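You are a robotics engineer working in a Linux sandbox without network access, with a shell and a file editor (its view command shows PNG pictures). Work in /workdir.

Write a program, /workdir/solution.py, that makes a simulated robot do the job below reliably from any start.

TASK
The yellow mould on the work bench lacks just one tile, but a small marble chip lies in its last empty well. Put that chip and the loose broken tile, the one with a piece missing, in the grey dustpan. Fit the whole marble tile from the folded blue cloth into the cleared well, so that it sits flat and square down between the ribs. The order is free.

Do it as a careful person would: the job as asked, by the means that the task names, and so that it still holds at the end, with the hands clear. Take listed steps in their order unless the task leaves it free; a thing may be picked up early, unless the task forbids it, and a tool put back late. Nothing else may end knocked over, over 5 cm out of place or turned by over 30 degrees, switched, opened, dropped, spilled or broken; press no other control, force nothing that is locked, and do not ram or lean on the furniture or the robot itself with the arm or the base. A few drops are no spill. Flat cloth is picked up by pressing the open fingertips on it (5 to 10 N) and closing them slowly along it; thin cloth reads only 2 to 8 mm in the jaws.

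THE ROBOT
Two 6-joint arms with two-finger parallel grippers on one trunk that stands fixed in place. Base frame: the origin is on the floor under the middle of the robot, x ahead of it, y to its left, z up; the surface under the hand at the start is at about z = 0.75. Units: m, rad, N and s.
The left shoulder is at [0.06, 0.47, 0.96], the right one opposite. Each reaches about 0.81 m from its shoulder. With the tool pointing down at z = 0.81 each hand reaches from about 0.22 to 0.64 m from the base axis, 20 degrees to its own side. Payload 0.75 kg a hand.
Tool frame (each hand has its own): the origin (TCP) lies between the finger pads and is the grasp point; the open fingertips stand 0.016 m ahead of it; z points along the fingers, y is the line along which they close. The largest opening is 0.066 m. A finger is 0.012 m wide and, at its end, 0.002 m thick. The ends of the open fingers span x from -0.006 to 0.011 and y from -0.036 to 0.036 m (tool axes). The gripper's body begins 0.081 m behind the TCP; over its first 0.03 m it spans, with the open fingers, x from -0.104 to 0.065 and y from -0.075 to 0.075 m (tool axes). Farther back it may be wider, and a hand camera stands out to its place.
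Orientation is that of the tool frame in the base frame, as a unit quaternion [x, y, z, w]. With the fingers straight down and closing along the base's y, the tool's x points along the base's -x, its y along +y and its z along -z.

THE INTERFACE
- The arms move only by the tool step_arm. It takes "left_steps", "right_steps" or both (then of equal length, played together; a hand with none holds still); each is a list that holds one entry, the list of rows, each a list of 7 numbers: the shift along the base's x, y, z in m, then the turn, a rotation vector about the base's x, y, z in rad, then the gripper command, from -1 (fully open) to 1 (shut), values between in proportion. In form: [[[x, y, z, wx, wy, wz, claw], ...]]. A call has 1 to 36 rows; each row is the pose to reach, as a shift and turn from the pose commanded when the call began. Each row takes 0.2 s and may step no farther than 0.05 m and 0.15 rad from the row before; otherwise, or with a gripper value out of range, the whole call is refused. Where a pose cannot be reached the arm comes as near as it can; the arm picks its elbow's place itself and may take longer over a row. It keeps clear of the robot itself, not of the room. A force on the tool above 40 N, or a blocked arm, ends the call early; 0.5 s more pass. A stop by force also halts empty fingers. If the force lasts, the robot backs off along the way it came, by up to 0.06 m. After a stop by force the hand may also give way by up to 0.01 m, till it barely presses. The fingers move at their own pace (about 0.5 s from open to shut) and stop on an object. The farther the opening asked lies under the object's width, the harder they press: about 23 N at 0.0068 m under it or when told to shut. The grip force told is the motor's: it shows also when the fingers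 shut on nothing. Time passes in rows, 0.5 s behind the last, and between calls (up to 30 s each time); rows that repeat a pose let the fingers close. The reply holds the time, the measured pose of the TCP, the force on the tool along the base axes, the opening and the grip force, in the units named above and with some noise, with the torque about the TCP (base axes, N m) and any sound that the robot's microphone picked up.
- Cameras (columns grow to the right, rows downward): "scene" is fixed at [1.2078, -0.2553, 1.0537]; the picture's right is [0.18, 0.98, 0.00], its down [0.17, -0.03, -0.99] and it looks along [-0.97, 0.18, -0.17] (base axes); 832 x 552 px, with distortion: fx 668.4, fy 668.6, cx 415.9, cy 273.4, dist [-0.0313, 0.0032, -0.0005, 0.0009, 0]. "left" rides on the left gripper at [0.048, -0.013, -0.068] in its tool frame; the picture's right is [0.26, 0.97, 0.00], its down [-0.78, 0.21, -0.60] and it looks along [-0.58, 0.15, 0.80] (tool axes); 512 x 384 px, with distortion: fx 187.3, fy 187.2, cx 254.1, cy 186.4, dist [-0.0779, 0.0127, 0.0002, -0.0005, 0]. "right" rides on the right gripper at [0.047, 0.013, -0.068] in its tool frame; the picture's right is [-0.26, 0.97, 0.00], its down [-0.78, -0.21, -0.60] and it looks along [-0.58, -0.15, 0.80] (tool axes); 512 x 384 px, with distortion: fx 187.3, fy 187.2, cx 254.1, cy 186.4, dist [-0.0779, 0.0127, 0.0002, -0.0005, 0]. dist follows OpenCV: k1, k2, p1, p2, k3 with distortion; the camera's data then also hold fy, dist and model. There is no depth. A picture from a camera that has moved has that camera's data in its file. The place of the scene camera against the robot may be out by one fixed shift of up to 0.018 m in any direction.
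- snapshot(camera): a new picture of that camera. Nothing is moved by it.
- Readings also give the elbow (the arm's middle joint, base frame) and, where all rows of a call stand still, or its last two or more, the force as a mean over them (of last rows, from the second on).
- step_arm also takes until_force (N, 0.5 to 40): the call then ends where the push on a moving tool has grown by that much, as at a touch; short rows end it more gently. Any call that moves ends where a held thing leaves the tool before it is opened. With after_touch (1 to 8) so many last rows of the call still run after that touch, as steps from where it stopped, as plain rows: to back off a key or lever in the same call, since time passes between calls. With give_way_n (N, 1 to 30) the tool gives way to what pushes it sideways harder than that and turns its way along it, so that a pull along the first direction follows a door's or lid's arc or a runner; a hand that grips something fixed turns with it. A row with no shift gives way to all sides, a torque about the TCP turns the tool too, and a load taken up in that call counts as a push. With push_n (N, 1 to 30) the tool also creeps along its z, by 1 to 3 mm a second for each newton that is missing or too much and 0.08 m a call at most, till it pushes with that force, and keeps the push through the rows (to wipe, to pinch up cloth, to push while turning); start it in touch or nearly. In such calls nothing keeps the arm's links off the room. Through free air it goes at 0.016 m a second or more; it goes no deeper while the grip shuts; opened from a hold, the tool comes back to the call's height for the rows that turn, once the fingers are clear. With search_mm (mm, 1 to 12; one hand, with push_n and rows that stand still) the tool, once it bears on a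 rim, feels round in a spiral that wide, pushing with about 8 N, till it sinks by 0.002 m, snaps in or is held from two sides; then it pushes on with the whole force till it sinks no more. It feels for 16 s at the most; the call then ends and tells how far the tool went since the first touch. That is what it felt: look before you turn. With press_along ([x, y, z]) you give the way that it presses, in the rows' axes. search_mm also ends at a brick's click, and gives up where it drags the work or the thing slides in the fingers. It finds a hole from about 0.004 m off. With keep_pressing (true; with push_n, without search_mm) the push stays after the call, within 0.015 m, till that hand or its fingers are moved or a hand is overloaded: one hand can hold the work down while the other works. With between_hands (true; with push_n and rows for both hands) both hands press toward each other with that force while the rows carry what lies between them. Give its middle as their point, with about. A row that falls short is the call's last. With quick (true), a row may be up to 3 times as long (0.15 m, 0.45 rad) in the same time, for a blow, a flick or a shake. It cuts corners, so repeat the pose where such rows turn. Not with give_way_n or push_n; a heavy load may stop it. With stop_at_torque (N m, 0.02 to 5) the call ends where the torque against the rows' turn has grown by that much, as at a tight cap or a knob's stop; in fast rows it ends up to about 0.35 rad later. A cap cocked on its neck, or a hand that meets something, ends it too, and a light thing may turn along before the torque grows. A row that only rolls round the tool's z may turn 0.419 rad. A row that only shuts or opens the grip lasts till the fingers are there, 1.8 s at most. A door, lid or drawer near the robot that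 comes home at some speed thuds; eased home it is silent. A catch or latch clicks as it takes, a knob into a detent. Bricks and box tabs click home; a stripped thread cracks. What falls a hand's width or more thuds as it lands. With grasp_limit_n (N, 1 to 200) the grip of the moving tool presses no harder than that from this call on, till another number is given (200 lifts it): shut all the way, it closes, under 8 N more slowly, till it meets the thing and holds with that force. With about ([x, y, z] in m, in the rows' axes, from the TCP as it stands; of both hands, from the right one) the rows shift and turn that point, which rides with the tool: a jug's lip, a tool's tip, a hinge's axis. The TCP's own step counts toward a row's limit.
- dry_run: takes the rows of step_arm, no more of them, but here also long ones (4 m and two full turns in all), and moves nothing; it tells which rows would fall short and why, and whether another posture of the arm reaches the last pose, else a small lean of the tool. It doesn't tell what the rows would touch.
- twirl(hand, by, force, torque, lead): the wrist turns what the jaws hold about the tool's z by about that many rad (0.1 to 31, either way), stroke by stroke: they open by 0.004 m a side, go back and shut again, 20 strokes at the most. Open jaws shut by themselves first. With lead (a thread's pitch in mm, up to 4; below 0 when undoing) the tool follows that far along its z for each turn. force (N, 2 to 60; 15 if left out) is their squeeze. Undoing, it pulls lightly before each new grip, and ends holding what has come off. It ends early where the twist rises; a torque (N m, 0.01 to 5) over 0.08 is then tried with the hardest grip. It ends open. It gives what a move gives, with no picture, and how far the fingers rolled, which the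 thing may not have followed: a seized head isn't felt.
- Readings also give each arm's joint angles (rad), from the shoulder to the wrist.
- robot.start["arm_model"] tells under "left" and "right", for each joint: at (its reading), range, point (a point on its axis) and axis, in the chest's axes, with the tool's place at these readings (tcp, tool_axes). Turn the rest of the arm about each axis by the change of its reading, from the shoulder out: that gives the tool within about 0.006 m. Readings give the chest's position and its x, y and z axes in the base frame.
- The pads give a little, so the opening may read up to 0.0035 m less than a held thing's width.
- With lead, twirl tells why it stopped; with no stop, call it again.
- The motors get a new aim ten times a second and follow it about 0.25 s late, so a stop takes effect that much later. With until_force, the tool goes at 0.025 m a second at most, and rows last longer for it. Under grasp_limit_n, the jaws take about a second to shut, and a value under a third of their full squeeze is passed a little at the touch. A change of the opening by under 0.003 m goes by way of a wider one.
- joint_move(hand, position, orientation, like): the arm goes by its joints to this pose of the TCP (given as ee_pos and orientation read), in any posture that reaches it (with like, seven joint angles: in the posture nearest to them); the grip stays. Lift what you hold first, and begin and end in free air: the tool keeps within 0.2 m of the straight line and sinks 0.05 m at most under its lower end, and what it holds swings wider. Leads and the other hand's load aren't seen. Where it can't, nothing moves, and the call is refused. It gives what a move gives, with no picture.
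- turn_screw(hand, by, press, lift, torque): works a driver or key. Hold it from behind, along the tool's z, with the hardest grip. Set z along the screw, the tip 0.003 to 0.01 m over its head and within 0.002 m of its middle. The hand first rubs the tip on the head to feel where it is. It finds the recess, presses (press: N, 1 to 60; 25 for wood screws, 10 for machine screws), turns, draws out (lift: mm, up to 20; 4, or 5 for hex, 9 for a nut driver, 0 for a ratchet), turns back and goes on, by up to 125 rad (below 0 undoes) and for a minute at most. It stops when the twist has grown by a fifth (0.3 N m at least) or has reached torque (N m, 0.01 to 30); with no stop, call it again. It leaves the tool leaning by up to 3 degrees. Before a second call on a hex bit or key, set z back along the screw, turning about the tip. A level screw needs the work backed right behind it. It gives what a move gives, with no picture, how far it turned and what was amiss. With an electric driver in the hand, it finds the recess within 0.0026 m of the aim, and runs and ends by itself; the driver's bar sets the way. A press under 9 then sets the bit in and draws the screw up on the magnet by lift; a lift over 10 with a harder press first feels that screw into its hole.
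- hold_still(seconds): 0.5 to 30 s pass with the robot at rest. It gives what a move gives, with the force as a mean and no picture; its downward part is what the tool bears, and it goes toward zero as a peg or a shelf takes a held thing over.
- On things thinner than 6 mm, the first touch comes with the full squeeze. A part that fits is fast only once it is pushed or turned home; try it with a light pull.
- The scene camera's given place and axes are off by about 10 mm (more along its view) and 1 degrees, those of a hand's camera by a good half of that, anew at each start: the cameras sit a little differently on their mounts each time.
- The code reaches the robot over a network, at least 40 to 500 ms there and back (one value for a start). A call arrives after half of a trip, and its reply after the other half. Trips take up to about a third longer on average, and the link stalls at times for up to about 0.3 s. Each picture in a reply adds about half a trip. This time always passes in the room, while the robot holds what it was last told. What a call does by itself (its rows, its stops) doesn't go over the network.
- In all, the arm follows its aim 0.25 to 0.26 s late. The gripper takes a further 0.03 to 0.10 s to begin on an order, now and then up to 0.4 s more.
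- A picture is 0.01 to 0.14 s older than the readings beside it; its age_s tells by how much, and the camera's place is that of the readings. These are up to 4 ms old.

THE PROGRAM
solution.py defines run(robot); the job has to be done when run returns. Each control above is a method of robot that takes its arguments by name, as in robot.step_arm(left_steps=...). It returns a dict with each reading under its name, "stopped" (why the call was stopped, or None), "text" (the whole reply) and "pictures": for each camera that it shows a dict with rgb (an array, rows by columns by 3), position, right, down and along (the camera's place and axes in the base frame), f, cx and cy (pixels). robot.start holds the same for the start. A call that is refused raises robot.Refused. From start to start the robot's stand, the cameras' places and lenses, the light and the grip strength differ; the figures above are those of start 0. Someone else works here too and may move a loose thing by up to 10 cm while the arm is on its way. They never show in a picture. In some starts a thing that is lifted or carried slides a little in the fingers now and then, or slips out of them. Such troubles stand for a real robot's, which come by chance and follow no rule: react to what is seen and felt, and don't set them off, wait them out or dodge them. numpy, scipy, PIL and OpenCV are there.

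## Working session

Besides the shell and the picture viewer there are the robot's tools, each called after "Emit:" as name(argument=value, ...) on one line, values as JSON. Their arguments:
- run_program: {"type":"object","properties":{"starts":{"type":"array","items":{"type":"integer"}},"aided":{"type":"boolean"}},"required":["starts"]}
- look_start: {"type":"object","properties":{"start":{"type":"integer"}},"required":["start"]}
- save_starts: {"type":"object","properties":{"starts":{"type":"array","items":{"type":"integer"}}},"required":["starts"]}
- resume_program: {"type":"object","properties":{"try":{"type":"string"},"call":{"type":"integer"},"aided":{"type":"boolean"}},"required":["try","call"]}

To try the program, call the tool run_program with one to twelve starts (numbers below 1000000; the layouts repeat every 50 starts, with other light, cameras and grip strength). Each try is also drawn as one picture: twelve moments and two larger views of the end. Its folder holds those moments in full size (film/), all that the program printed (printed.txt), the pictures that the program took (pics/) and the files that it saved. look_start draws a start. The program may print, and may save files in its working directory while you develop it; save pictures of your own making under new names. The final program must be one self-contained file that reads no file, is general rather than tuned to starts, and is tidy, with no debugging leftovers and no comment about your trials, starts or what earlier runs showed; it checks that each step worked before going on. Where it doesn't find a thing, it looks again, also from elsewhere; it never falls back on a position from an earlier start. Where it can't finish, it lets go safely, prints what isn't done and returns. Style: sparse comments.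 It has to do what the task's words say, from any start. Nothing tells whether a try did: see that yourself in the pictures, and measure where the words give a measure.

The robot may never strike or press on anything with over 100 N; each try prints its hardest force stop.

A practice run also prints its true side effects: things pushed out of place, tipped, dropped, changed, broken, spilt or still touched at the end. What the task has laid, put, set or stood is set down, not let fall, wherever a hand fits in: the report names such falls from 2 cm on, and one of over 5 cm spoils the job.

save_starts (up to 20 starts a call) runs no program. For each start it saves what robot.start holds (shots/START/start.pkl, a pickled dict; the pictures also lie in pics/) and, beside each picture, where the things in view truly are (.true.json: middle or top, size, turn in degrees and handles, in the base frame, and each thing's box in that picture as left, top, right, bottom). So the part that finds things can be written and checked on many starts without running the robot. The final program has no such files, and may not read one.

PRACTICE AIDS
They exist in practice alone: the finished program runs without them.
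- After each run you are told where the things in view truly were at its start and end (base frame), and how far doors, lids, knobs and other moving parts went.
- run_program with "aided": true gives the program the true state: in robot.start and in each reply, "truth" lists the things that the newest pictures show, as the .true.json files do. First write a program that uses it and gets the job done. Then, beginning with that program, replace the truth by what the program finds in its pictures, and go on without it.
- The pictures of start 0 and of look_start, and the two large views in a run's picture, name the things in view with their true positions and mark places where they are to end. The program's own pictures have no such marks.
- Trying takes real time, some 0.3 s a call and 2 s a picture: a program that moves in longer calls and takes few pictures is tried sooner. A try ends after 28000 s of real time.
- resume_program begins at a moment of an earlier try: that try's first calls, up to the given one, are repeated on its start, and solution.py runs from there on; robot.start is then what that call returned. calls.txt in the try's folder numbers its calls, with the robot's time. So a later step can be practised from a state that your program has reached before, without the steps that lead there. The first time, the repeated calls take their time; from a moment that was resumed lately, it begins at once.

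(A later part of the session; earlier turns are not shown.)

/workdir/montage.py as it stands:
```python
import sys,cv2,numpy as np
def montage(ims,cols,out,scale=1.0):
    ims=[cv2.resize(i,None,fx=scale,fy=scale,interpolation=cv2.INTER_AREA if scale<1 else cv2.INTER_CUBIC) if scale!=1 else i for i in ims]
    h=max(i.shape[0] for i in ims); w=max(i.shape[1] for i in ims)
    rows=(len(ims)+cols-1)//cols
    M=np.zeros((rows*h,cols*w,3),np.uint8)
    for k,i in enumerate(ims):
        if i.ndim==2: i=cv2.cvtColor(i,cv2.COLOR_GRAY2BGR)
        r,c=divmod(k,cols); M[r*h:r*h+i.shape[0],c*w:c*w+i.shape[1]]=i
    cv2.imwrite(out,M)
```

View /workdir/tmp/z.png

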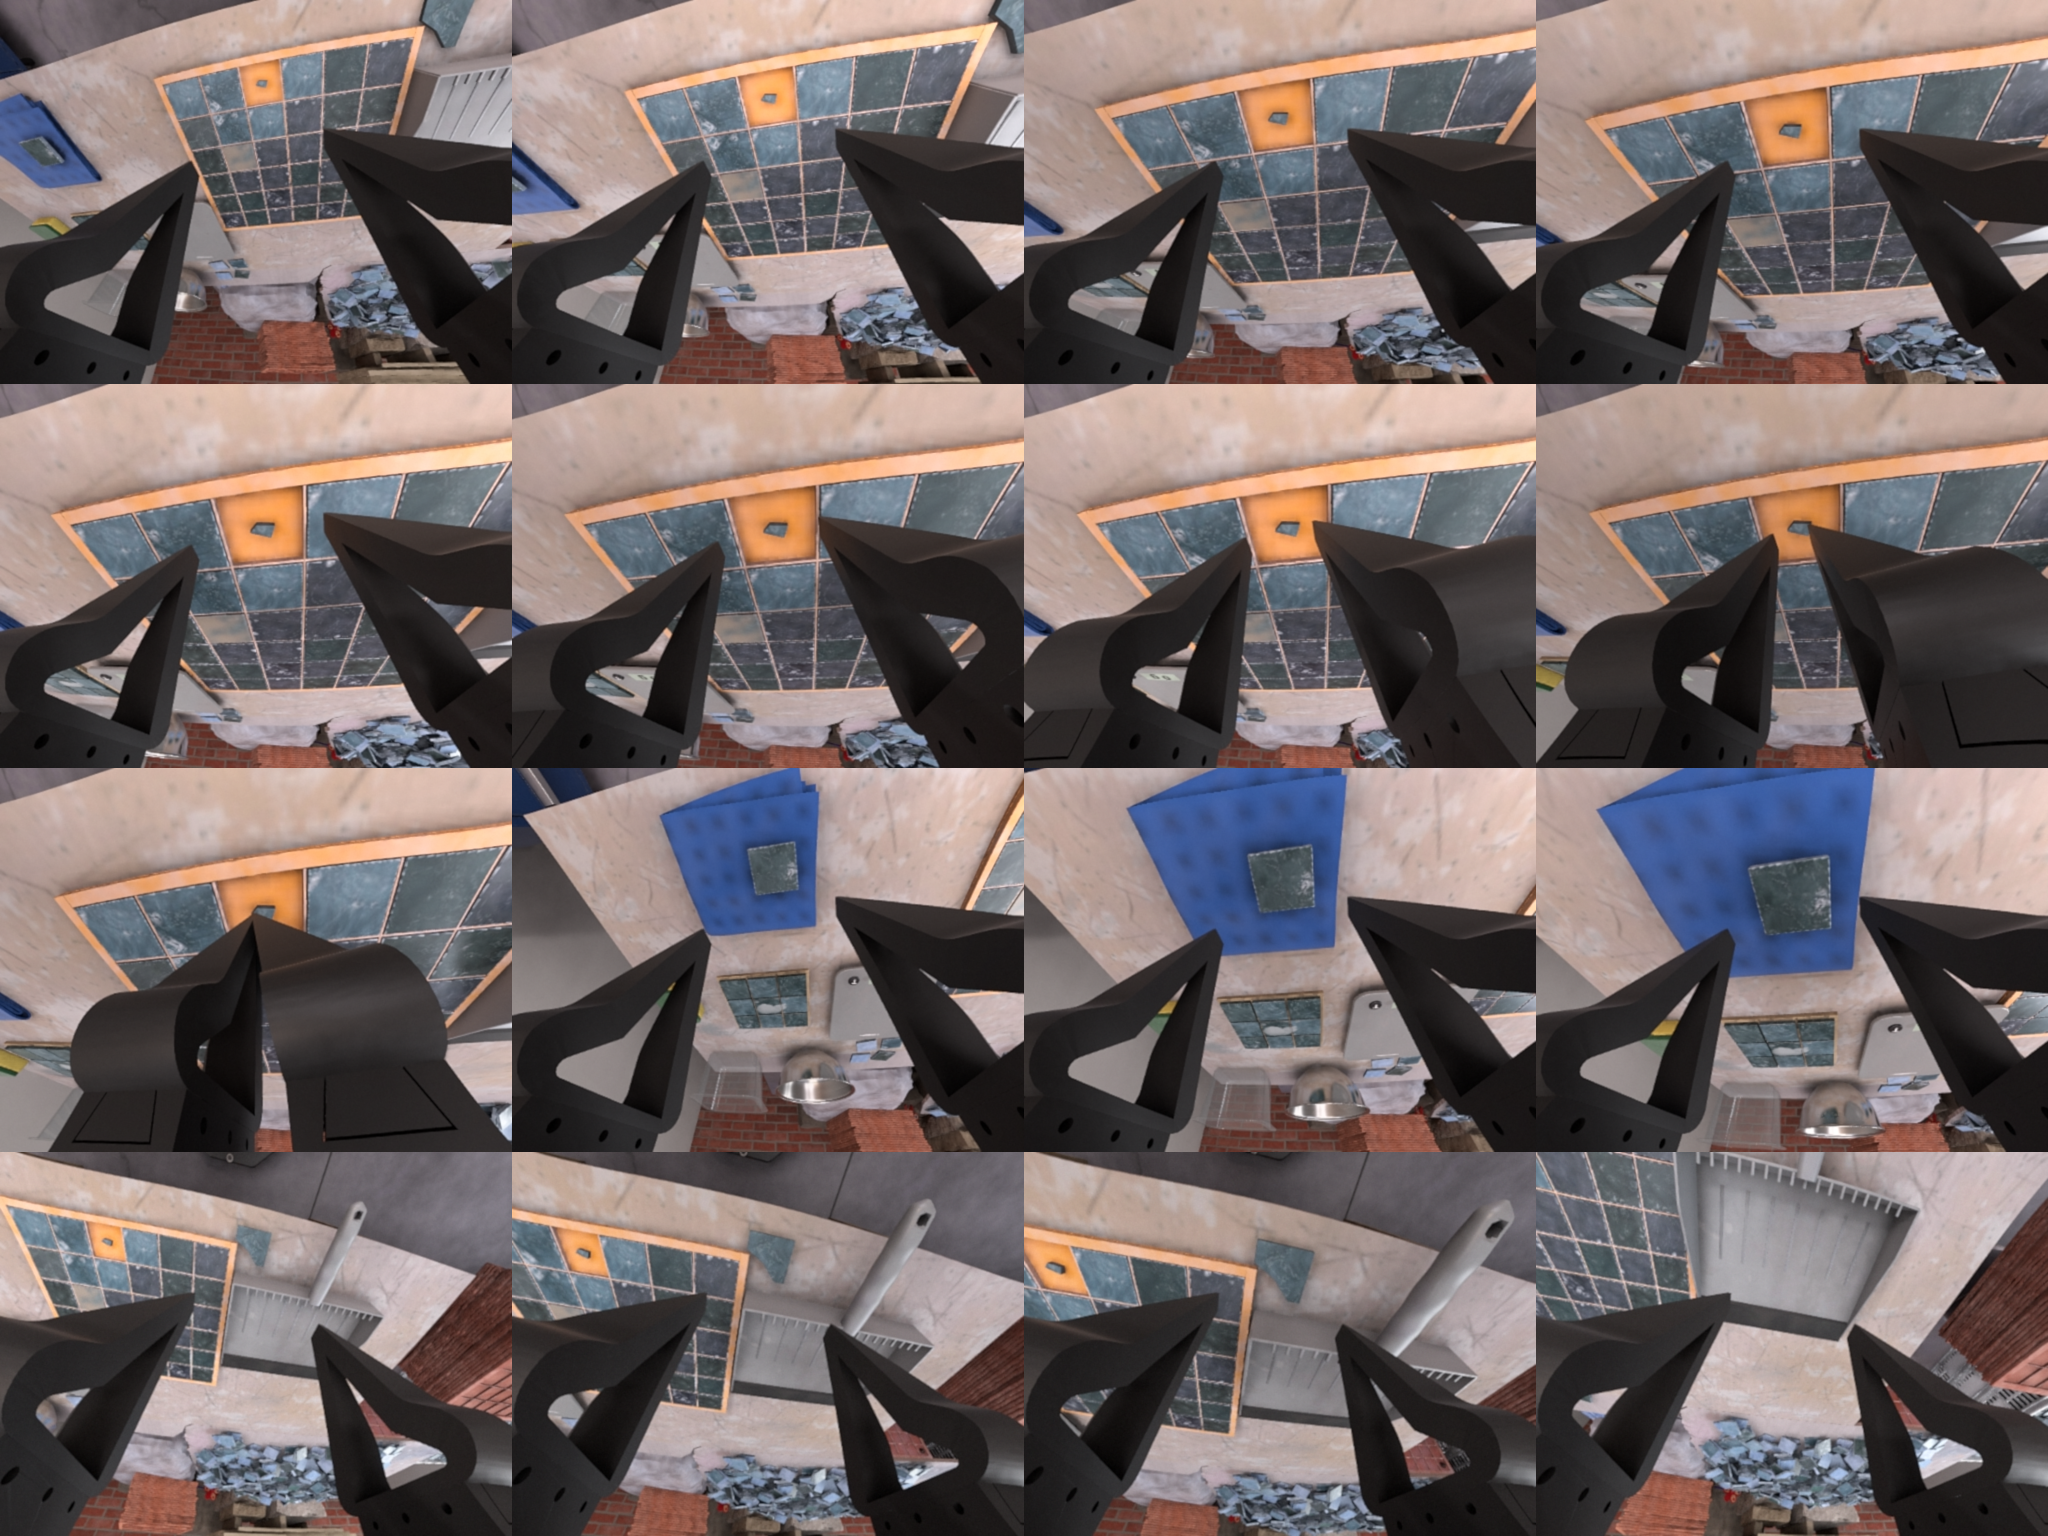

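```bash
cd /workdir; python3 -c "
from montage import *
a=cv2.imread('runs/003_start0/pics/036_right.png')[70:230,160:380]
b=cv2.imread('runs/003_start0/pics/054_right.png')[60:220,160:380]
c=cv2.imread('runs/003_start0/pics/061_left.png')[60:220,160:380]
d=cv2.imread('runs/003_start0/pics/043_right.png')[70:230,160:380]
montage([a,b,c,d],2,'tmp/z.png',4.4)
"; cat runs/003_start0/pics/036_right.json; ls runs/003_start0/film; python3 -c "
import pickle
L=pickle.load(open('/workdir/runs/003_start0/log.pkl','rb'))
print(L[4][5]['truth']); print(L[4][4].keys())"
```

```text
{"position": [0.3753, -0.0727, 0.8661], "right": [0.2572, 0.9662, -0.0191], "down": [0.7825, -0.1966, 0.5908], "along": [0.567, -0.1669, -0.8066], "f": 187.3, "cx": 254.1, "cy": 186.4, "fy": 187.2, "dist": [-0.0779, 0.0127, 0.0002, -0.0005, 0], "model": "radial", "age_s": 0.109}00_0s.png
01_5s.png
02_11s.png
03_17s.png
04_22s.png
05_28s.png
06_33s.png
07_39s.png
08_44s.png
09_50s.png
10_56s.png
11_56s.png
[{'name': 'broken tile', 'centre': [0.395, 0.125, 0.753], 'size': [0.048, 0.048, 0.006], 'yaw': -90.0, 'tilt': 0, 'foot_top_z': [0.75, 0.756]}, {'name': 'dustpan', 'top': [0.52, 0.23, 0.755], 'size': [0.143, 0.202], 'yaw': 0.0}, {'name': 'marble chip', 'centre': [0.427, -0.082, 0.755], 'size': [0.016, 0.01, 0.005], 'yaw': -90.0, 'tilt': 0, 'foot_top_z': [0.753, 0.758]}, {'name': 'marble tile', 'centre': [0.45, -0.46, 0.773], 'size': [0.048, 0.048, 0.006], 'yaw': -90.0, 'tilt': 0, 'foot_top_z': [0.77, 0.776]}, {'name': 'first row third well', 'top': [0.427, -0.082, 0.753], 'size': [0.049, 0.049], 'yaw': 90.0}, {'name': 'marble tile', 'centre': [0.427, -0.133, 0.756], 'size': [0.048, 0.048, 0.006], 'yaw': -90.0, 'tilt': 0, 'foot_top_z': [0.753, 0.759]}, {'name': 'marble tile', 'centre': [0.427, -0.031, 0.756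], 'size': [0.048, 0.048, 0.006], 'yaw': -90.0, 'tilt': 0, 'foot_top_z': [0.753, 0.759]}, {'name': 'marble tile', 'centre': [0.478, -0.082, 0.756], 'size': [0.048, 0.048, 0.006], 'yaw': -90.0, 'tilt': 0, 'foot_top_z': [0.753, 0.759]}, {'name': 'marble tile', 'centre': [0.478, -0.133, 0.756], 'size': [0.048, 0.048, 0.006], 'yaw': 180.0, 'tilt': 0, 'foot_top_z': [0.753, 0.759]}, {'name': 'marble tile', 'centre': [0.478, -0.031, 0.756], 'size': [0.048, 0.048, 0.006], 'yaw': 180.0, 'tilt': 0, 'foot_top_z': [0.753, 0.759]}, {'name': 'marble tile', 'centre': [0.427, -0.184, 0.756], 'size': [0.048, 0.048, 0.006], 'yaw': -90.0, 'tilt': 0, 'foot_top_z': [0.753, 0.759]}, {'name': 'marble tile', 'centre': [0.427, 0.02, 0.756], 'size': [0.048, 0.048, 0.006], 'yaw': 90.0, 'tilt': 0, 'foot_top_z': [0.753, 0.759]}, {'name': 'marble tile', 'centre': [0.529, -0.082, 0.756], 'size': [0.048, 0.048, 0.006], 'yaw': -90.0, 'tilt': 0, 'foot_top_z': [0.753, 0.759]}, {'name': 'marble tile', 'centre': [0.478, -0.184, 0.756], 'size': [0.048, 0.048, 0.006], 'yaw': -90.0, 'tilt': 0, 'foot_top_z': [0.753, 0.759]}, {'name': 'marble tile', 'centre': [0.479, 0.02, 0.756], 'size': [0.048, 0.048, 0.006], 'yaw': 90.0, 'tilt': 0, 'foot_top_z': [0.753, 0.759]}, {'name': 'marble tile', 'centre': [0.529, -0.133, 0.756], 'size': [0.048, 0.048, 0.006], 'yaw': -90.0, 'tilt': 0, 'foot_top_z': [0.753, 0.759]}]
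dict_keys(['stopped', 'text', 'time', 'left_ee_pos', 'left_orientation', 'left_force', 'left_torque', 'left_gripper_width', 'left_finger_force', 'left_joint angles', 'left_elbow', 'right_ee_pos', 'right_orientation', 'right_force', 'right_torque', 'right_gripper_width', 'right_finger_force', 'right_joint angles', 'right_elbow', "right joints allow a turn about the tool's z of", 'chest position', 'chest axes', 'truth', 'pictures'])
```

View /workdir/tmp/z.png

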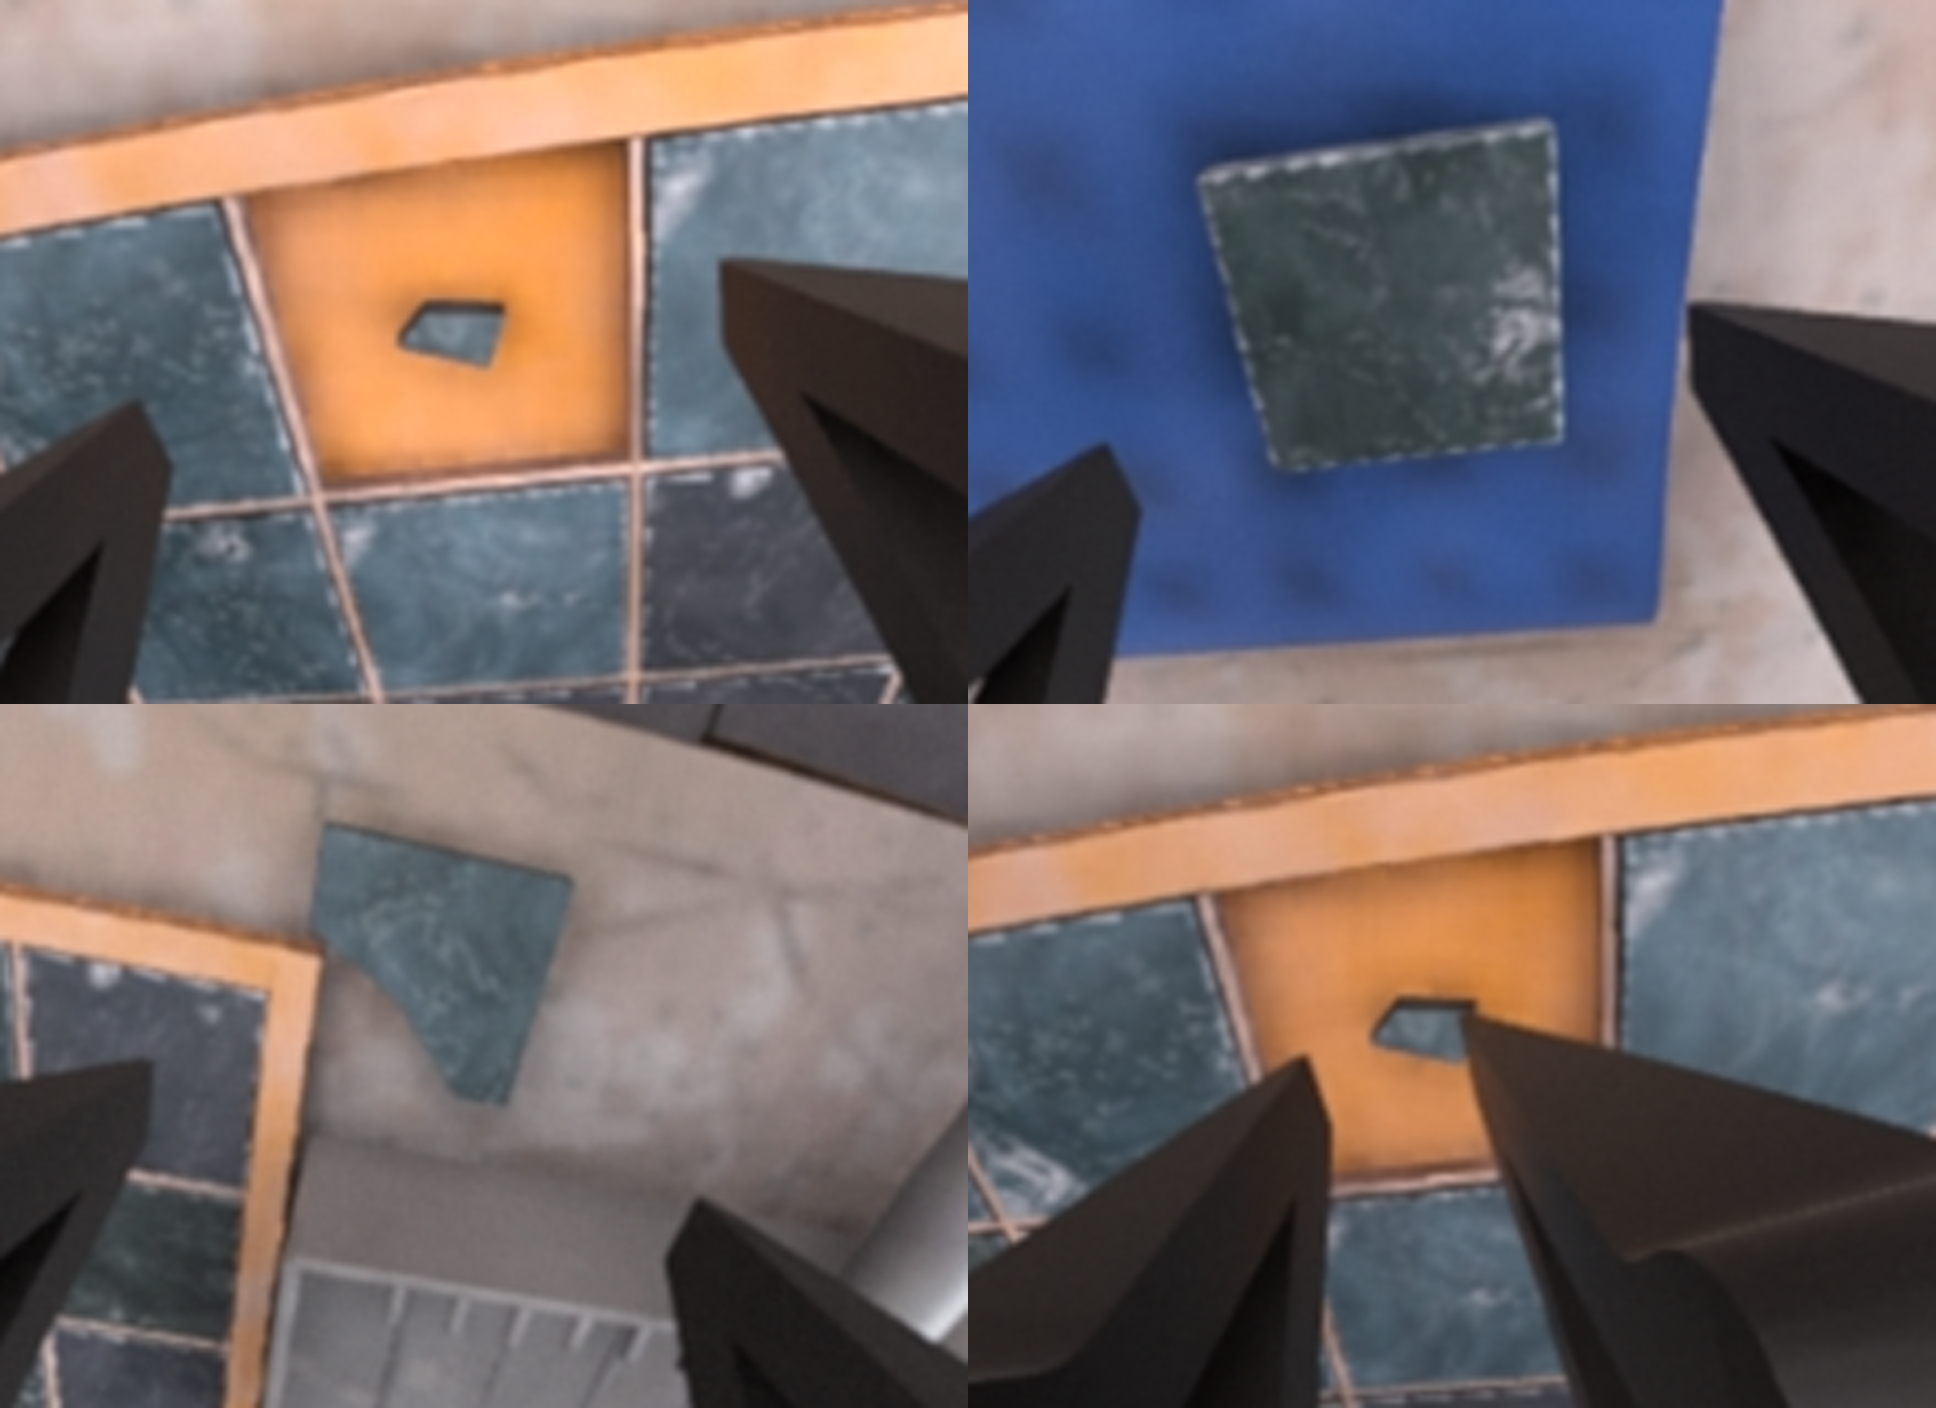

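View /workdir/runs/003_start0/film.png

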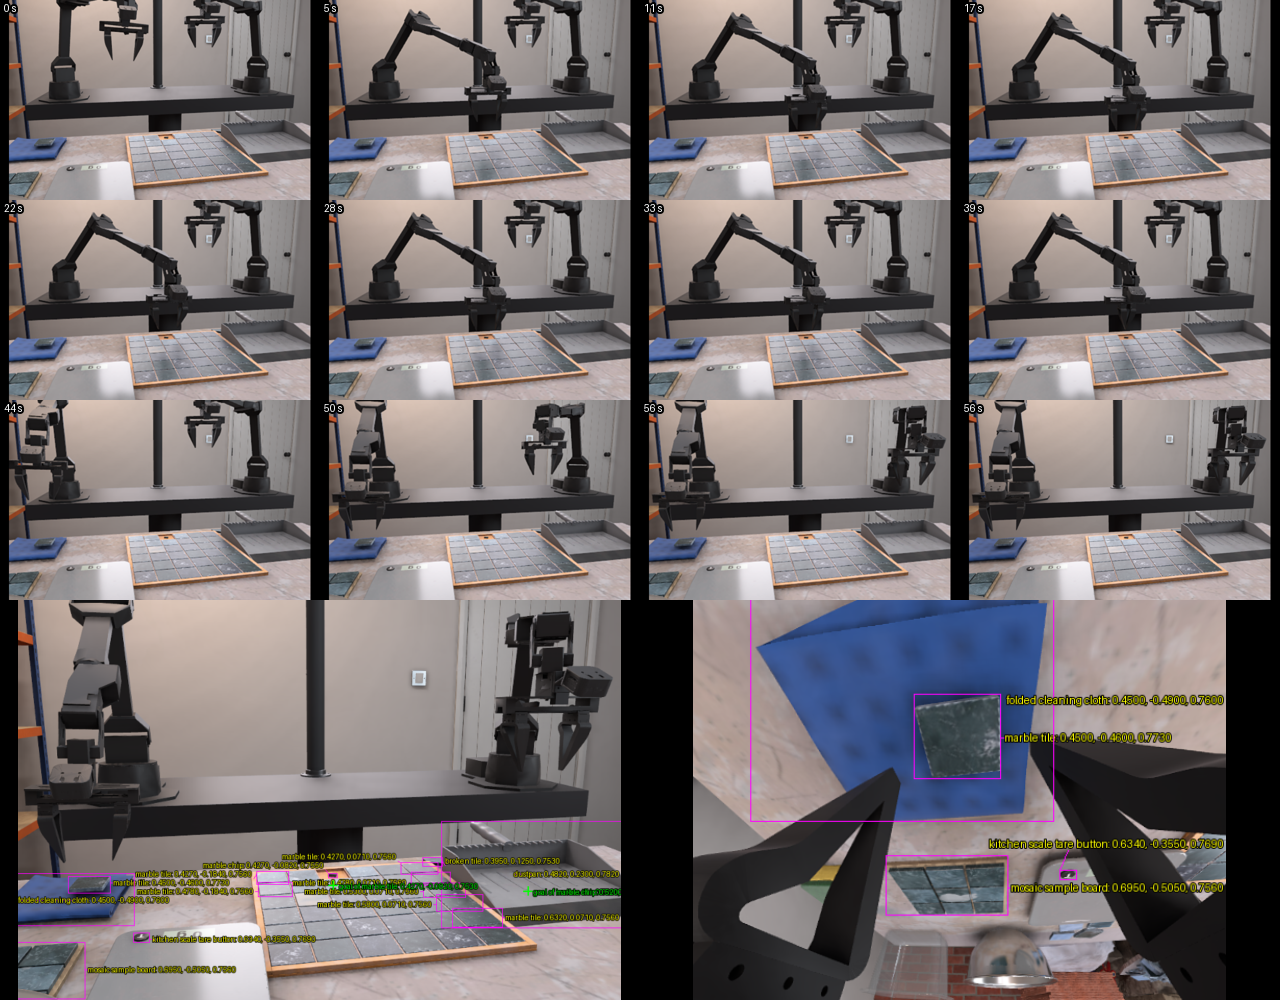

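```bash
cd /workdir; python3 - <<'E'
import json,glob,numpy as np
P=set()
for s in range(20):
    w=None;L=[]
    for f in glob.glob(f'shots/{s}/pics/*.true.json'):
        for t in json.load(open(f))['things']:
            if 'well' in t['name']: w=np.array(t['top'])
            if t['name']=='marble tile' and t['centre'][2]<.76: L.append(t['centre'])
    for l in L: P.add(tuple(((np.array(l)-w)[:2]*1000).round().astype(int).tolist()))
print(sorted(P))
E
cat > kin.py <<'E'
import numpy as np
from scipy.spatial.transform import Rotation as Rot
USED=[0,1,3,4,5,6]
def pose(R=np.eye(3),p=(0,0,0)):
    T=np.eye(4); T[:3,:3]=R; T[:3,3]=p; return T
def rot(v): return Rot.from_rotvec(v).as_matrix()
def rotvec(R): return Rot.from_matrix(R[:3,:3]).as_rotvec()
class Chain:
    def __init__(s,start,side):
        m=start['arm_model'][side]
        base=np.array(start['chest position'])
        s.at=np.array(m['at'])[USED]; s.point=np.array(m['point'])[USED]+base
        a=np.array(m['axis'])[USED]; s.axis=a/np.linalg.norm(a,axis=1)[:,None]
        s.range=np.array(m['range'])[USED]
        s.home=pose(Rot.from_matrix(np.array(m['tool_axes']).T).as_matrix(),np.array(m['tcp'])+base)
    def fk(s,q):
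        T=np.eye(4); ax=[];pt=[]
        for a,p,d in zip(s.axis,s.point,q-s.at):
            ax.append(T[:3,:3]@a); pt.append(T[:3,:3]@p+T[:3,3])
            R=rot(a*d); T=T@pose(R,p-R@p)
        T=T@s.home; ax=np.array(ax); pt=np.array(pt)
        return T,np.vstack([np.cross(ax,T[:3,3]-pt).T,ax.T])
    def ik(s,goal,q):
        q=np.array(q,float)
        for _ in range(60):
            T,J=s.fk(q); e=np.r_[goal[:3,3]-T[:3,3],rotvec(goal[:3,:3]@T[:3,:3].T)]
            if np.abs(e).max()<1e-6: break
            d=np.linalg.solve(J.T@J+1e-6*np.eye(6),J.T@e)
            q+=d*min(1,0.3/np.abs(d).max())
        return q
def read_pose(o,side): return pose(Rot.from_quat(o[side+'_orientation']).as_matrix(),o[side+'_ee_pos'])
def read_q(o,side): return np.array(o[side+'_joint angles'])[USED]
E
python3 - <<'E'
import pickle,sys
sys.path.insert(0,'/workdir')
from kin import *
np.set_printoptions(precision=2,suppress=True,linewidth=200)
st=pickle.load(open('/workdir/shots/0/start.pkl','rb'))
L=pickle.load(open('/workdir/runs/003_start0/log.pkl','rb'))
for tag,side,cp,cq,o,sn in L:
    c=Chain(st,side); q=read_q(o,side); T,J=c.fk(q); M=read_pose(o,side)
    qc=c.ik(pose(Rot.from_quat(cq).as_matrix(),cp),q)
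    p=sn['pictures'][side]; C=pose(np.array([p['right'],p['down'],p['along']]).T,p['position'])
    X=np.linalg.inv(M)@C
    print(tag,'fk err',(T[:3,3]-M[:3,3])*1000,rotvec(T[:3,:3]@M[:3,:3].T)*1000,'q-qc mrad',(q-qc)*1000,'cam',X[:3,3]*1000,rotvec(X)*1000)
E
```

```text
[(-1, -102), (-1, -51), (-1, 102), (-1, 153), (0, -102), (0, -51), (0, 51), (0, 102), (0, 153), (1, 51), (50, -102), (50, 153), (51, -102), (51, -51), (51, 0), (51, 51), (51, 102), (51, 153), (52, -51), (52, 102), (101, -51), (102, -102), (102, -51), (102, 0), (102, 102), (102, 153), (103, -102), (103, 51), (103, 102), (103, 153), (152, 153), (153, -102), (153, 102), (153, 153), (154, -102), (154, -51)]
w200 fk err [0.03 0.31 0.35] [ 0.98 -2.14 -0.73] q-qc mrad [ -0.98 -19.96  30.89  -3.64 -10.21  -0.16] cam [ 47.2   12.43 -68.55] [-449.07 -582.66 1761.22]
w120 fk err [-0.3   0.05 -0.63] [-0.06 -0.38  1.96] q-qc mrad [  0.02 -24.74  25.81  -3.64 -15.34   0.96] cam [ 47.31  12.05 -68.38] [-448.73 -582.12 1760.06]
w70 fk err [ 0.44 -0.43 -0.15] [1.5  0.35 0.33] q-qc mrad [  0.02 -23.28  22.    -3.66 -15.     3.03] cam [ 47.47  12.05 -68.58] [-448.21 -580.23 1760.02]
w50 fk err [-0.23  0.4  -0.28] [ 0.09 -0.23  0.45] q-qc mrad [  2.02 -23.44  24.99  -3.66 -15.83   3.05] cam [ 47.28  12.45 -68.57] [-447.97 -581.96 1760.98]
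w58 fk err [-0.39  0.29  0.39] [ 0.59 -0.26  0.46] q-qc mrad [  4.02  10.98  26.94  -3.66 -17.2    5.04] cam [ 47.12  12.37 -68.37] [-448.99 -581.69 1760.99]
claw-0.5 fk err [ 0.03 -0.25  0.  ] [1.06 0.49 0.04] q-qc mrad [  2.02  10.98  26.94  -2.66 -14.2    3.04] cam [ 47.36  12.33 -68.5 ] [-449.71 -580.41 1760.16]
claw0 fk err [-0.33 -0.17 -0.5 ] [-1.58  1.81 -1.55] q-qc mrad [  2.02  10.98  26.94  -3.66 -14.2    3.04] cam [ 47.5   12.76 -68.47] [-447.5  -582.42 1760.86]
claw0.5 fk err [ 0.02 -0.01 -0.28] [-0.64  0.43 -0.72] q-qc mrad [  2.02   9.98  26.94  -5.66 -16.2    3.04] cam [ 47.36  12.26 -68.66] [-446.28 -581.94 1760.11]
claw1 fk err [-0.33 -0.52 -0.76] [-1.67  1.18  0.05] q-qc mrad [  2.02   9.98  26.94  -2.66 -12.2    3.04] cam [ 47.26  12.06 -68.57] [-448.72 -581.89 1759.96]
t150 fk err [-0.24 -0.03  0.25] [ 0.7  -1.32  0.15] q-qc mrad [ 0.46 12.86  1.3   9.95  2.3  -3.75] cam [ 47.54  12.15 -68.56] [-449.55 -582.28 1760.26]
t80 fk err [0.28 0.06 0.16] [ 2.11 -1.33 -0.64] q-qc mrad [ -2.54 -24.02   4.5   11.97   3.98  -8.77] cam [ 47.35  12.24 -68.17] [-449.72 -580.71 1761.11]
t45 fk err [ 0.3  -0.11 -0.24] [-0.67 -1.35  0.35] q-qc mrad [ -2.54 -26.26  10.5   11.98   0.23  -8.78] cam [ 47.57  12.59 -68.55] [-448.22 -581.53 1760.02]
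b220 fk err [ 0.04 -0.04  0.21] [-1.49 -0.5  -0.19] q-qc mrad [  2.96 -18.05  19.87  -0.65   1.03   6.84] cam [ 48.09 -12.44 -67.65] [-542.95 -418.06 1265.14]
b140 fk err [-0.14 -0.46  0.04] [-0.3  -0.89 -0.2 ] q-qc mrad [  2.96 -19.57   9.38  -0.69  -1.96   6.99] cam [ 48.31 -12.55 -67.69] [-544.44 -418.03 1265.7 ]
b90 fk err [ 0.17  0.19 -0.05] [ 0.42 -0.2   0.79] q-qc mrad [  0.96 -21.82  13.13  -0.73  -2.46   6.08] cam [ 48.41 -12.45 -67.69] [-544.04 -417.83 1265.78]
pan fk err [0.27 0.24 0.01] [ 1.2  -2.58 -0.46] q-qc mrad [ -2.82 -12.7   17.62   8.55  -3.23  -3.97] cam [ 48.24 -12.54 -67.72] [-546.29 -417.71 1265.8 ]
```

```bash
cd /workdir; python3 - <<'E'
import pickle,sys
from kin import *
np.set_printoptions(precision=1,suppress=True,linewidth=200)
for s in range(8):
  st=pickle.load(open(f'/workdir/shots/{s}/start.pkl','rb'))
  out=[]
  for side in ('left','right'):
    M=read_pose(st,side)
    p=st['pictures'][side]; C=pose(np.array([p['right'],p['down'],p['along']]).T,p['position'])
    X=np.linalg.inv(M)@C
    out+=[X[:3,3]*1000,rotvec(X)*1000]
  print(s,*out)
import cv2
im=cv2.imread('runs/003_start0/pics/036_right.png')[:,:,::-1].astype(int)
np.set_printoptions(linewidth=250)
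print(im[150,295:315].T); print(im[170:190,270].T); print(im[78:112,270].T); print(im[160:175,360].T)
E
```

```text
0 [ 48.1 -12.5 -68. ] [-544.  -415.4 1265.5] [ 47.3  12.4 -69. ] [-447.1 -580.5 1760.1]
1 [ 48.3 -11.9 -68. ] [-543.8 -415.7 1263.8] [ 47.5  12.2 -68.7] [-447.  -579.6 1759.1]
2 [ 48.  -13.2 -67.7] [-544.5 -415.1 1265.2] [ 47.4  12.8 -68.7] [-448.9 -580.1 1760.4]
3 [ 46.8 -11.9 -67.8] [-546.1 -419.3 1265.8] [ 48.1  12.8 -68.8] [-450.9 -583.  1760.5]
4 [ 48.1 -12.4 -68. ] [-544.4 -419.4 1264.7] [ 47.4  12.5 -68.4] [-448.8 -583.4 1760.4]
5 [ 48.  -12.2 -67.6] [-544.6 -418.2 1264.4] [ 47.2  12.3 -68.8] [-449.5 -582.  1761.5]
6 [ 48.4 -12.2 -67.7] [-545.9 -419.5 1262.5] [ 47.3  12.5 -68.6] [-448.9 -582.5 1758.5]
7 [ 47.2 -11.6 -67.7] [-544.3 -417.4 1263.2] [ 47.9  12.3 -68.8] [-448.8 -582.9 1756.8]
[[226 217 211 203 194 185 169 151 166 183 158  95  86 106 101  95  94  95  94  93]
 [145 138 134 130 122 118 107  98 121 147 132  81  85 114 117 114 115 116 114 113]
 [ 82  79  79  77  75  74  71  71 104 135 124  79  89 125 130 128 128 130 129 127]]
[[247 241 233 224 210 178 160 169 212 231 185 127 139 136 110 103 107 111 117 120]
 [167 164 158 153 145 120 108 121 166 191 156 112 137 144 125 121 126 131 138 141]
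 [113 113 110 109 109  92  88 104 151 179 149 114 144 155 139 137 143 149 155 158]]
[[178 173 167 162 159 168 191 206 203 223 248 255 255 255 255 255 255 255 255 255 255 255 255 255 255 255 255 221 193 195 201 207 215 223]
 [160 155 149 143 136 133 140 144 138 157 182 192 193 192 193 194 194 194 195 195 194 195 193 193 193 193 187 151 121 122 126 130 137 144]
 [154 149 143 135 126 116 110 105  97 118 143 153 155 154 156 156 157 158 158 158 158 157 156 155 155 154 147 108  72  68  70  73  78  83]]
[[44 46 46 47 46 44 46 45 44 42 31 19 15 17 17]
 [35 36 36 37 37 36 36 36 36 35 25 15 13 14 15]
 [32 33 33 34 34 32 33 33 33 33 24 14 11 13 15]]
```

```bash
cd /workdir; cat > vis.py <<'E'
import numpy as np, cv2
from kin import *
from scipy.ndimage import map_coordinates, gaussian_filter1d
inv=np.linalg.inv
def apply(T,P): return np.asarray(P,float)@T[:3,:3].T+T[:3,3]
def twist(d): return pose(rot(d[3:]),d[:3])
class View:
    def __init__(s,pic):
        s.rgb=np.asarray(pic['rgb'],np.float32)
        s.h,s.w=s.rgb.shape[:2]
        s.f=np.array([pic['f'],pic.get('fy',pic['f'])]); s.c=np.array([pic['cx'],pic['cy']])
        s.dist=np.array(pic.get('dist',[0]*5),float)
        R=Rot.from_matrix(np.array([pic['right'],pic['down'],pic['along']]).T).as_matrix()
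        s.told=pose(R,pic['position']); s.T=s.told.copy()
    def pixel(s,Q):
        z=np.maximum(Q[...,2],1e-4); x=Q[...,0]/z; y=Q[...,1]/z
        r2=x*x+y*y; k1,k2,p1,p2,k3=s.dist
        bad=r2>6; r2=np.minimum(r2,6)
        g=1+r2*(k1+r2*(k2+r2*k3))
        u=np.stack([x*g+2*p1*x*y+p2*(r2+2*x*x),y*g+p1*(r2+2*y*y)+2*p2*x*y],-1)*s.f+s.c
        return np.where(bad[...,None],-1e3,u)
    def project(s,P,T=None): return s.pixel(apply(inv(s.T if T is None else T),P))
    def ray(s,px):
        K=np.array([[s.f[0],0,s.c[0]],[0,s.f[1],s.c[1]],[0,0,1]])
        n=cv2.undistortPointsIter(np.array(px,float).reshape(-1,1,2),K,s.dist,None,None,(3,40,1e-9)).reshape(-1,2)
        return np.c_[n,np.ones(len(n))]
    def on_plane(s,px,z):
        d=s.ray(px)@s.T[:3,:3].T
        return s.T[:3,3]+d*((z-s.T[2,3])/d[:,2])[:,None]
    def inside(s,u,m=1): return (u[...,0]>=m)&(u[...,0]<s.w-1-m)&(u[...,1]>=m)&(u[...,1]<s.h-1-m)
    def plan(s,img,x0,y0,nx,ny,step,z,T=None):
        X,Y=np.meshgrid(x0+step*np.arange(nx),y0+step*np.arange(ny),indexing='ij')
        u=s.project(np.stack([X,Y,np.full_like(X,z)],-1),T).astype(np.float32)
        return cv2.remap(img,u[...,0],u[...,1],cv2.INTER_LINEAR),s.inside(u)
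def sample(img,u): return map_coordinates(img,[u[...,1],u[...,0]],order=1,mode='nearest')
PITCH=0.051; HALF=0.152; RIM=0.010; TOP=0.758
def rib_points(step=0.006):
    P=[];D=[]
    t=np.array([c*PITCH+o for c in np.arange(-2.5,3) for o in np.linspace(-0.02,0.02,9)])
    for k in range(-2,3):
        for a in (0,1):
            p=np.zeros((len(t),3)); p[:,a]=k*PITCH; p[:,1-a]=t; P.append(p)
            D.append(np.tile(np.eye(3)[1-a],(len(t),1)))
    return np.vstack(P),np.vstack(D)
def normals(v,X,P,D):
    u=v.pixel(apply(X,P)); d=v.pixel(apply(X,P+1e-4*D))-u
    d/=np.linalg.norm(d,axis=1)[:,None]+1e-12
    return u,np.c_[-d[:,1],d[:,0]]
def peak(prof,offs):
    k=np.clip(prof.argmax(1),1,len(offs)-2); i=np.arange(len(prof))
    a,b,c=prof[i,k-1],prof[i,k],prof[i,k+1]
    d=np.clip(0.5*(a-c)/np.minimum(a-2*b+c,-1e-6),-1,1)
    return offs[k]+d*(offs[1]-offs[0]),np.where((b>=a)&(b>=c),b,0)
def solve(v,X,P,target,n,w,scale,prior=None,iters=4):
    for _ in range(iters):
        Q=apply(X,P); u=v.pixel(Q); r=((target-u)*n).sum(1)
        J=np.stack([((v.pixel(apply(X@twist(e*1e-5),P))-u)*n).sum(1)/1e-5 for e in np.eye(6)],1)
        k=w/(1+(r/scale)**2)**2
        H=(J*k[:,None]).T@J; g=(J*k[:,None]).T@r
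        if prior is not None:
            X0,s=prior; E=inv(X)@X0; H=H+np.diag(1/s**2); g=g+np.r_[E[:3,3],rotvec(E)]/s**2
        X=X@twist(np.linalg.solve(H+1e-3*np.eye(6),g))
    return X,r,H
def fit_ribs(v,X,reach=(8,5,3,2),dbg=False):
    F=v.rgb[...,0]-0.6*v.rgb[...,2]
    P,D=rib_points()
    X0=X.copy()
    for R in reach:
        u,n=normals(v,X,P,D)
        across=np.cross(D,[0,0,1]); scale=np.abs(((v.pixel(apply(X,P+0.001*across))-u)*n).sum(1))
        offs=np.arange(-R-5,R+5.01,0.5); t=np.c_[n[:,1],-n[:,0]]
        prof=sum(sample(F,u[:,None]+offs[None,:,None]*n[:,None]+k*t[:,None]) for k in (-1,0,1))/3
        prof=gaussian_filter1d(prof,1.4,axis=1)
        g=np.clip(np.round(2*(1.5+1.3*scale)),4,10).astype(int)[:,None]
        idx=np.arange(10,len(offs)-10)[None]; i=np.arange(len(P))[:,None]
        a,b=prof[i,idx-g],prof[i,idx+g]
        ridge=prof[i,idx]-0.5*(a+b)
        off,st=peak(ridge,offs[10:-10])
        k=np.clip(np.round((off-offs[10])*2).astype(int),0,idx.shape[1]-1); j=np.arange(len(P))
        st=st-0.5*np.abs(a-b)[j,k]
        ok=v.inside(u,R+3)&(st>10)&(scale>0.15)
        w=ok*np.minimum(st/30,1)
        tg=u+off[:,None]*n
        X,r,H=solve(v,X,P,tg,n,w,max(0.6,R/2.5),(X0,np.array([.05]*3+[.2]*3)))
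    if dbg: return X,P,D,tg,r,ok,H
    return X
E
cat > t1.py <<'E'
import pickle
from vis import *
from montage import montage
np.set_printoptions(precision=2,suppress=True,linewidth=200)
L=pickle.load(open('/workdir/runs/003_start0/log.pkl','rb'))
M=pose(p=[0.555,-0.0565,TOP])
ims=[];corr={}
for tag,side,cp,cq,o,sn in L:
    if tag[0] in 'tp': continue
    v=View(sn['pictures'][side])
    T0=v.told@corr.get(side,np.eye(4))
    X,P,D,tg,r,ok,H=fit_ribs(v,inv(T0)@M,(12,12,10,8,5,3,2,2),True)
    T=M@inv(X); corr[side]=inv(v.told)@T
    g=ok&(abs(r)<1)
    print(tag,ok.sum(),g.sum(),np.std(r[g]).round(2),(T[:3,3]-v.told[:3,3])*1000,np.degrees(rotvec(T[:3,:3]@v.told[:3,:3].T)))
    im=cv2.resize(v.rgb.astype(np.uint8)[:,:,::-1],None,fx=2,fy=2)
    for p in v.pixel(apply(X,P)): cv2.circle(im,tuple((p*2+.5).round().astype(int).tolist()),1,(0,0,255),-1)
    for p in tg[g]: cv2.circle(im,tuple((p*2+.5).round().astype(int).tolist()),1,(0,255,0),-1)
    ims.append(im[:600])
montage([ims[i] for i in (0,4,9,11)],2,'tmp/z.png',0.8)
E
python3 t1.py
```

```text
w200 411 411 0.13 [-1.05 -0.33 -4.19] [-2.38 -3.31  4.62]
w120 377 377 0.16 [-1.07 -0.44 -4.15] [-2.37 -3.21  5.37]
w70 282 280 0.2 [-1.13 -0.59 -4.55] [-2.34 -3.19  5.7 ]
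w50 254 246 0.18 [-1.51 -0.69 -4.62] [-2.32 -3.18  5.85]
w58 242 230 0.21 [-1.71 -0.83 -4.26] [-2.27 -3.06  5.94]
claw-0.5 211 205 0.2 [-1.58 -0.9  -4.37] [-2.28 -3.06  5.94]
claw0 181 178 0.2 [-1.47 -0.91 -4.33] [-2.29 -3.04  5.93]
claw0.5 132 130 0.17 [-1.56 -0.48 -4.48] [-2.27 -3.08  5.89]
claw1 102 101 0.18 [-1.58 -0.42 -4.4 ] [-2.26 -3.06  5.89]
b220 228 228 0.13 [-3.3  -0.33  2.61] [ 0.55 -0.96 -2.54]
b140 173 173 0.17 [-3.27 -0.12  1.94] [ 0.47 -0.86 -2.83]
b90 116 116 0.16 [-3.32 -0.3   2.19] [ 0.41 -0.78 -3.04]
```

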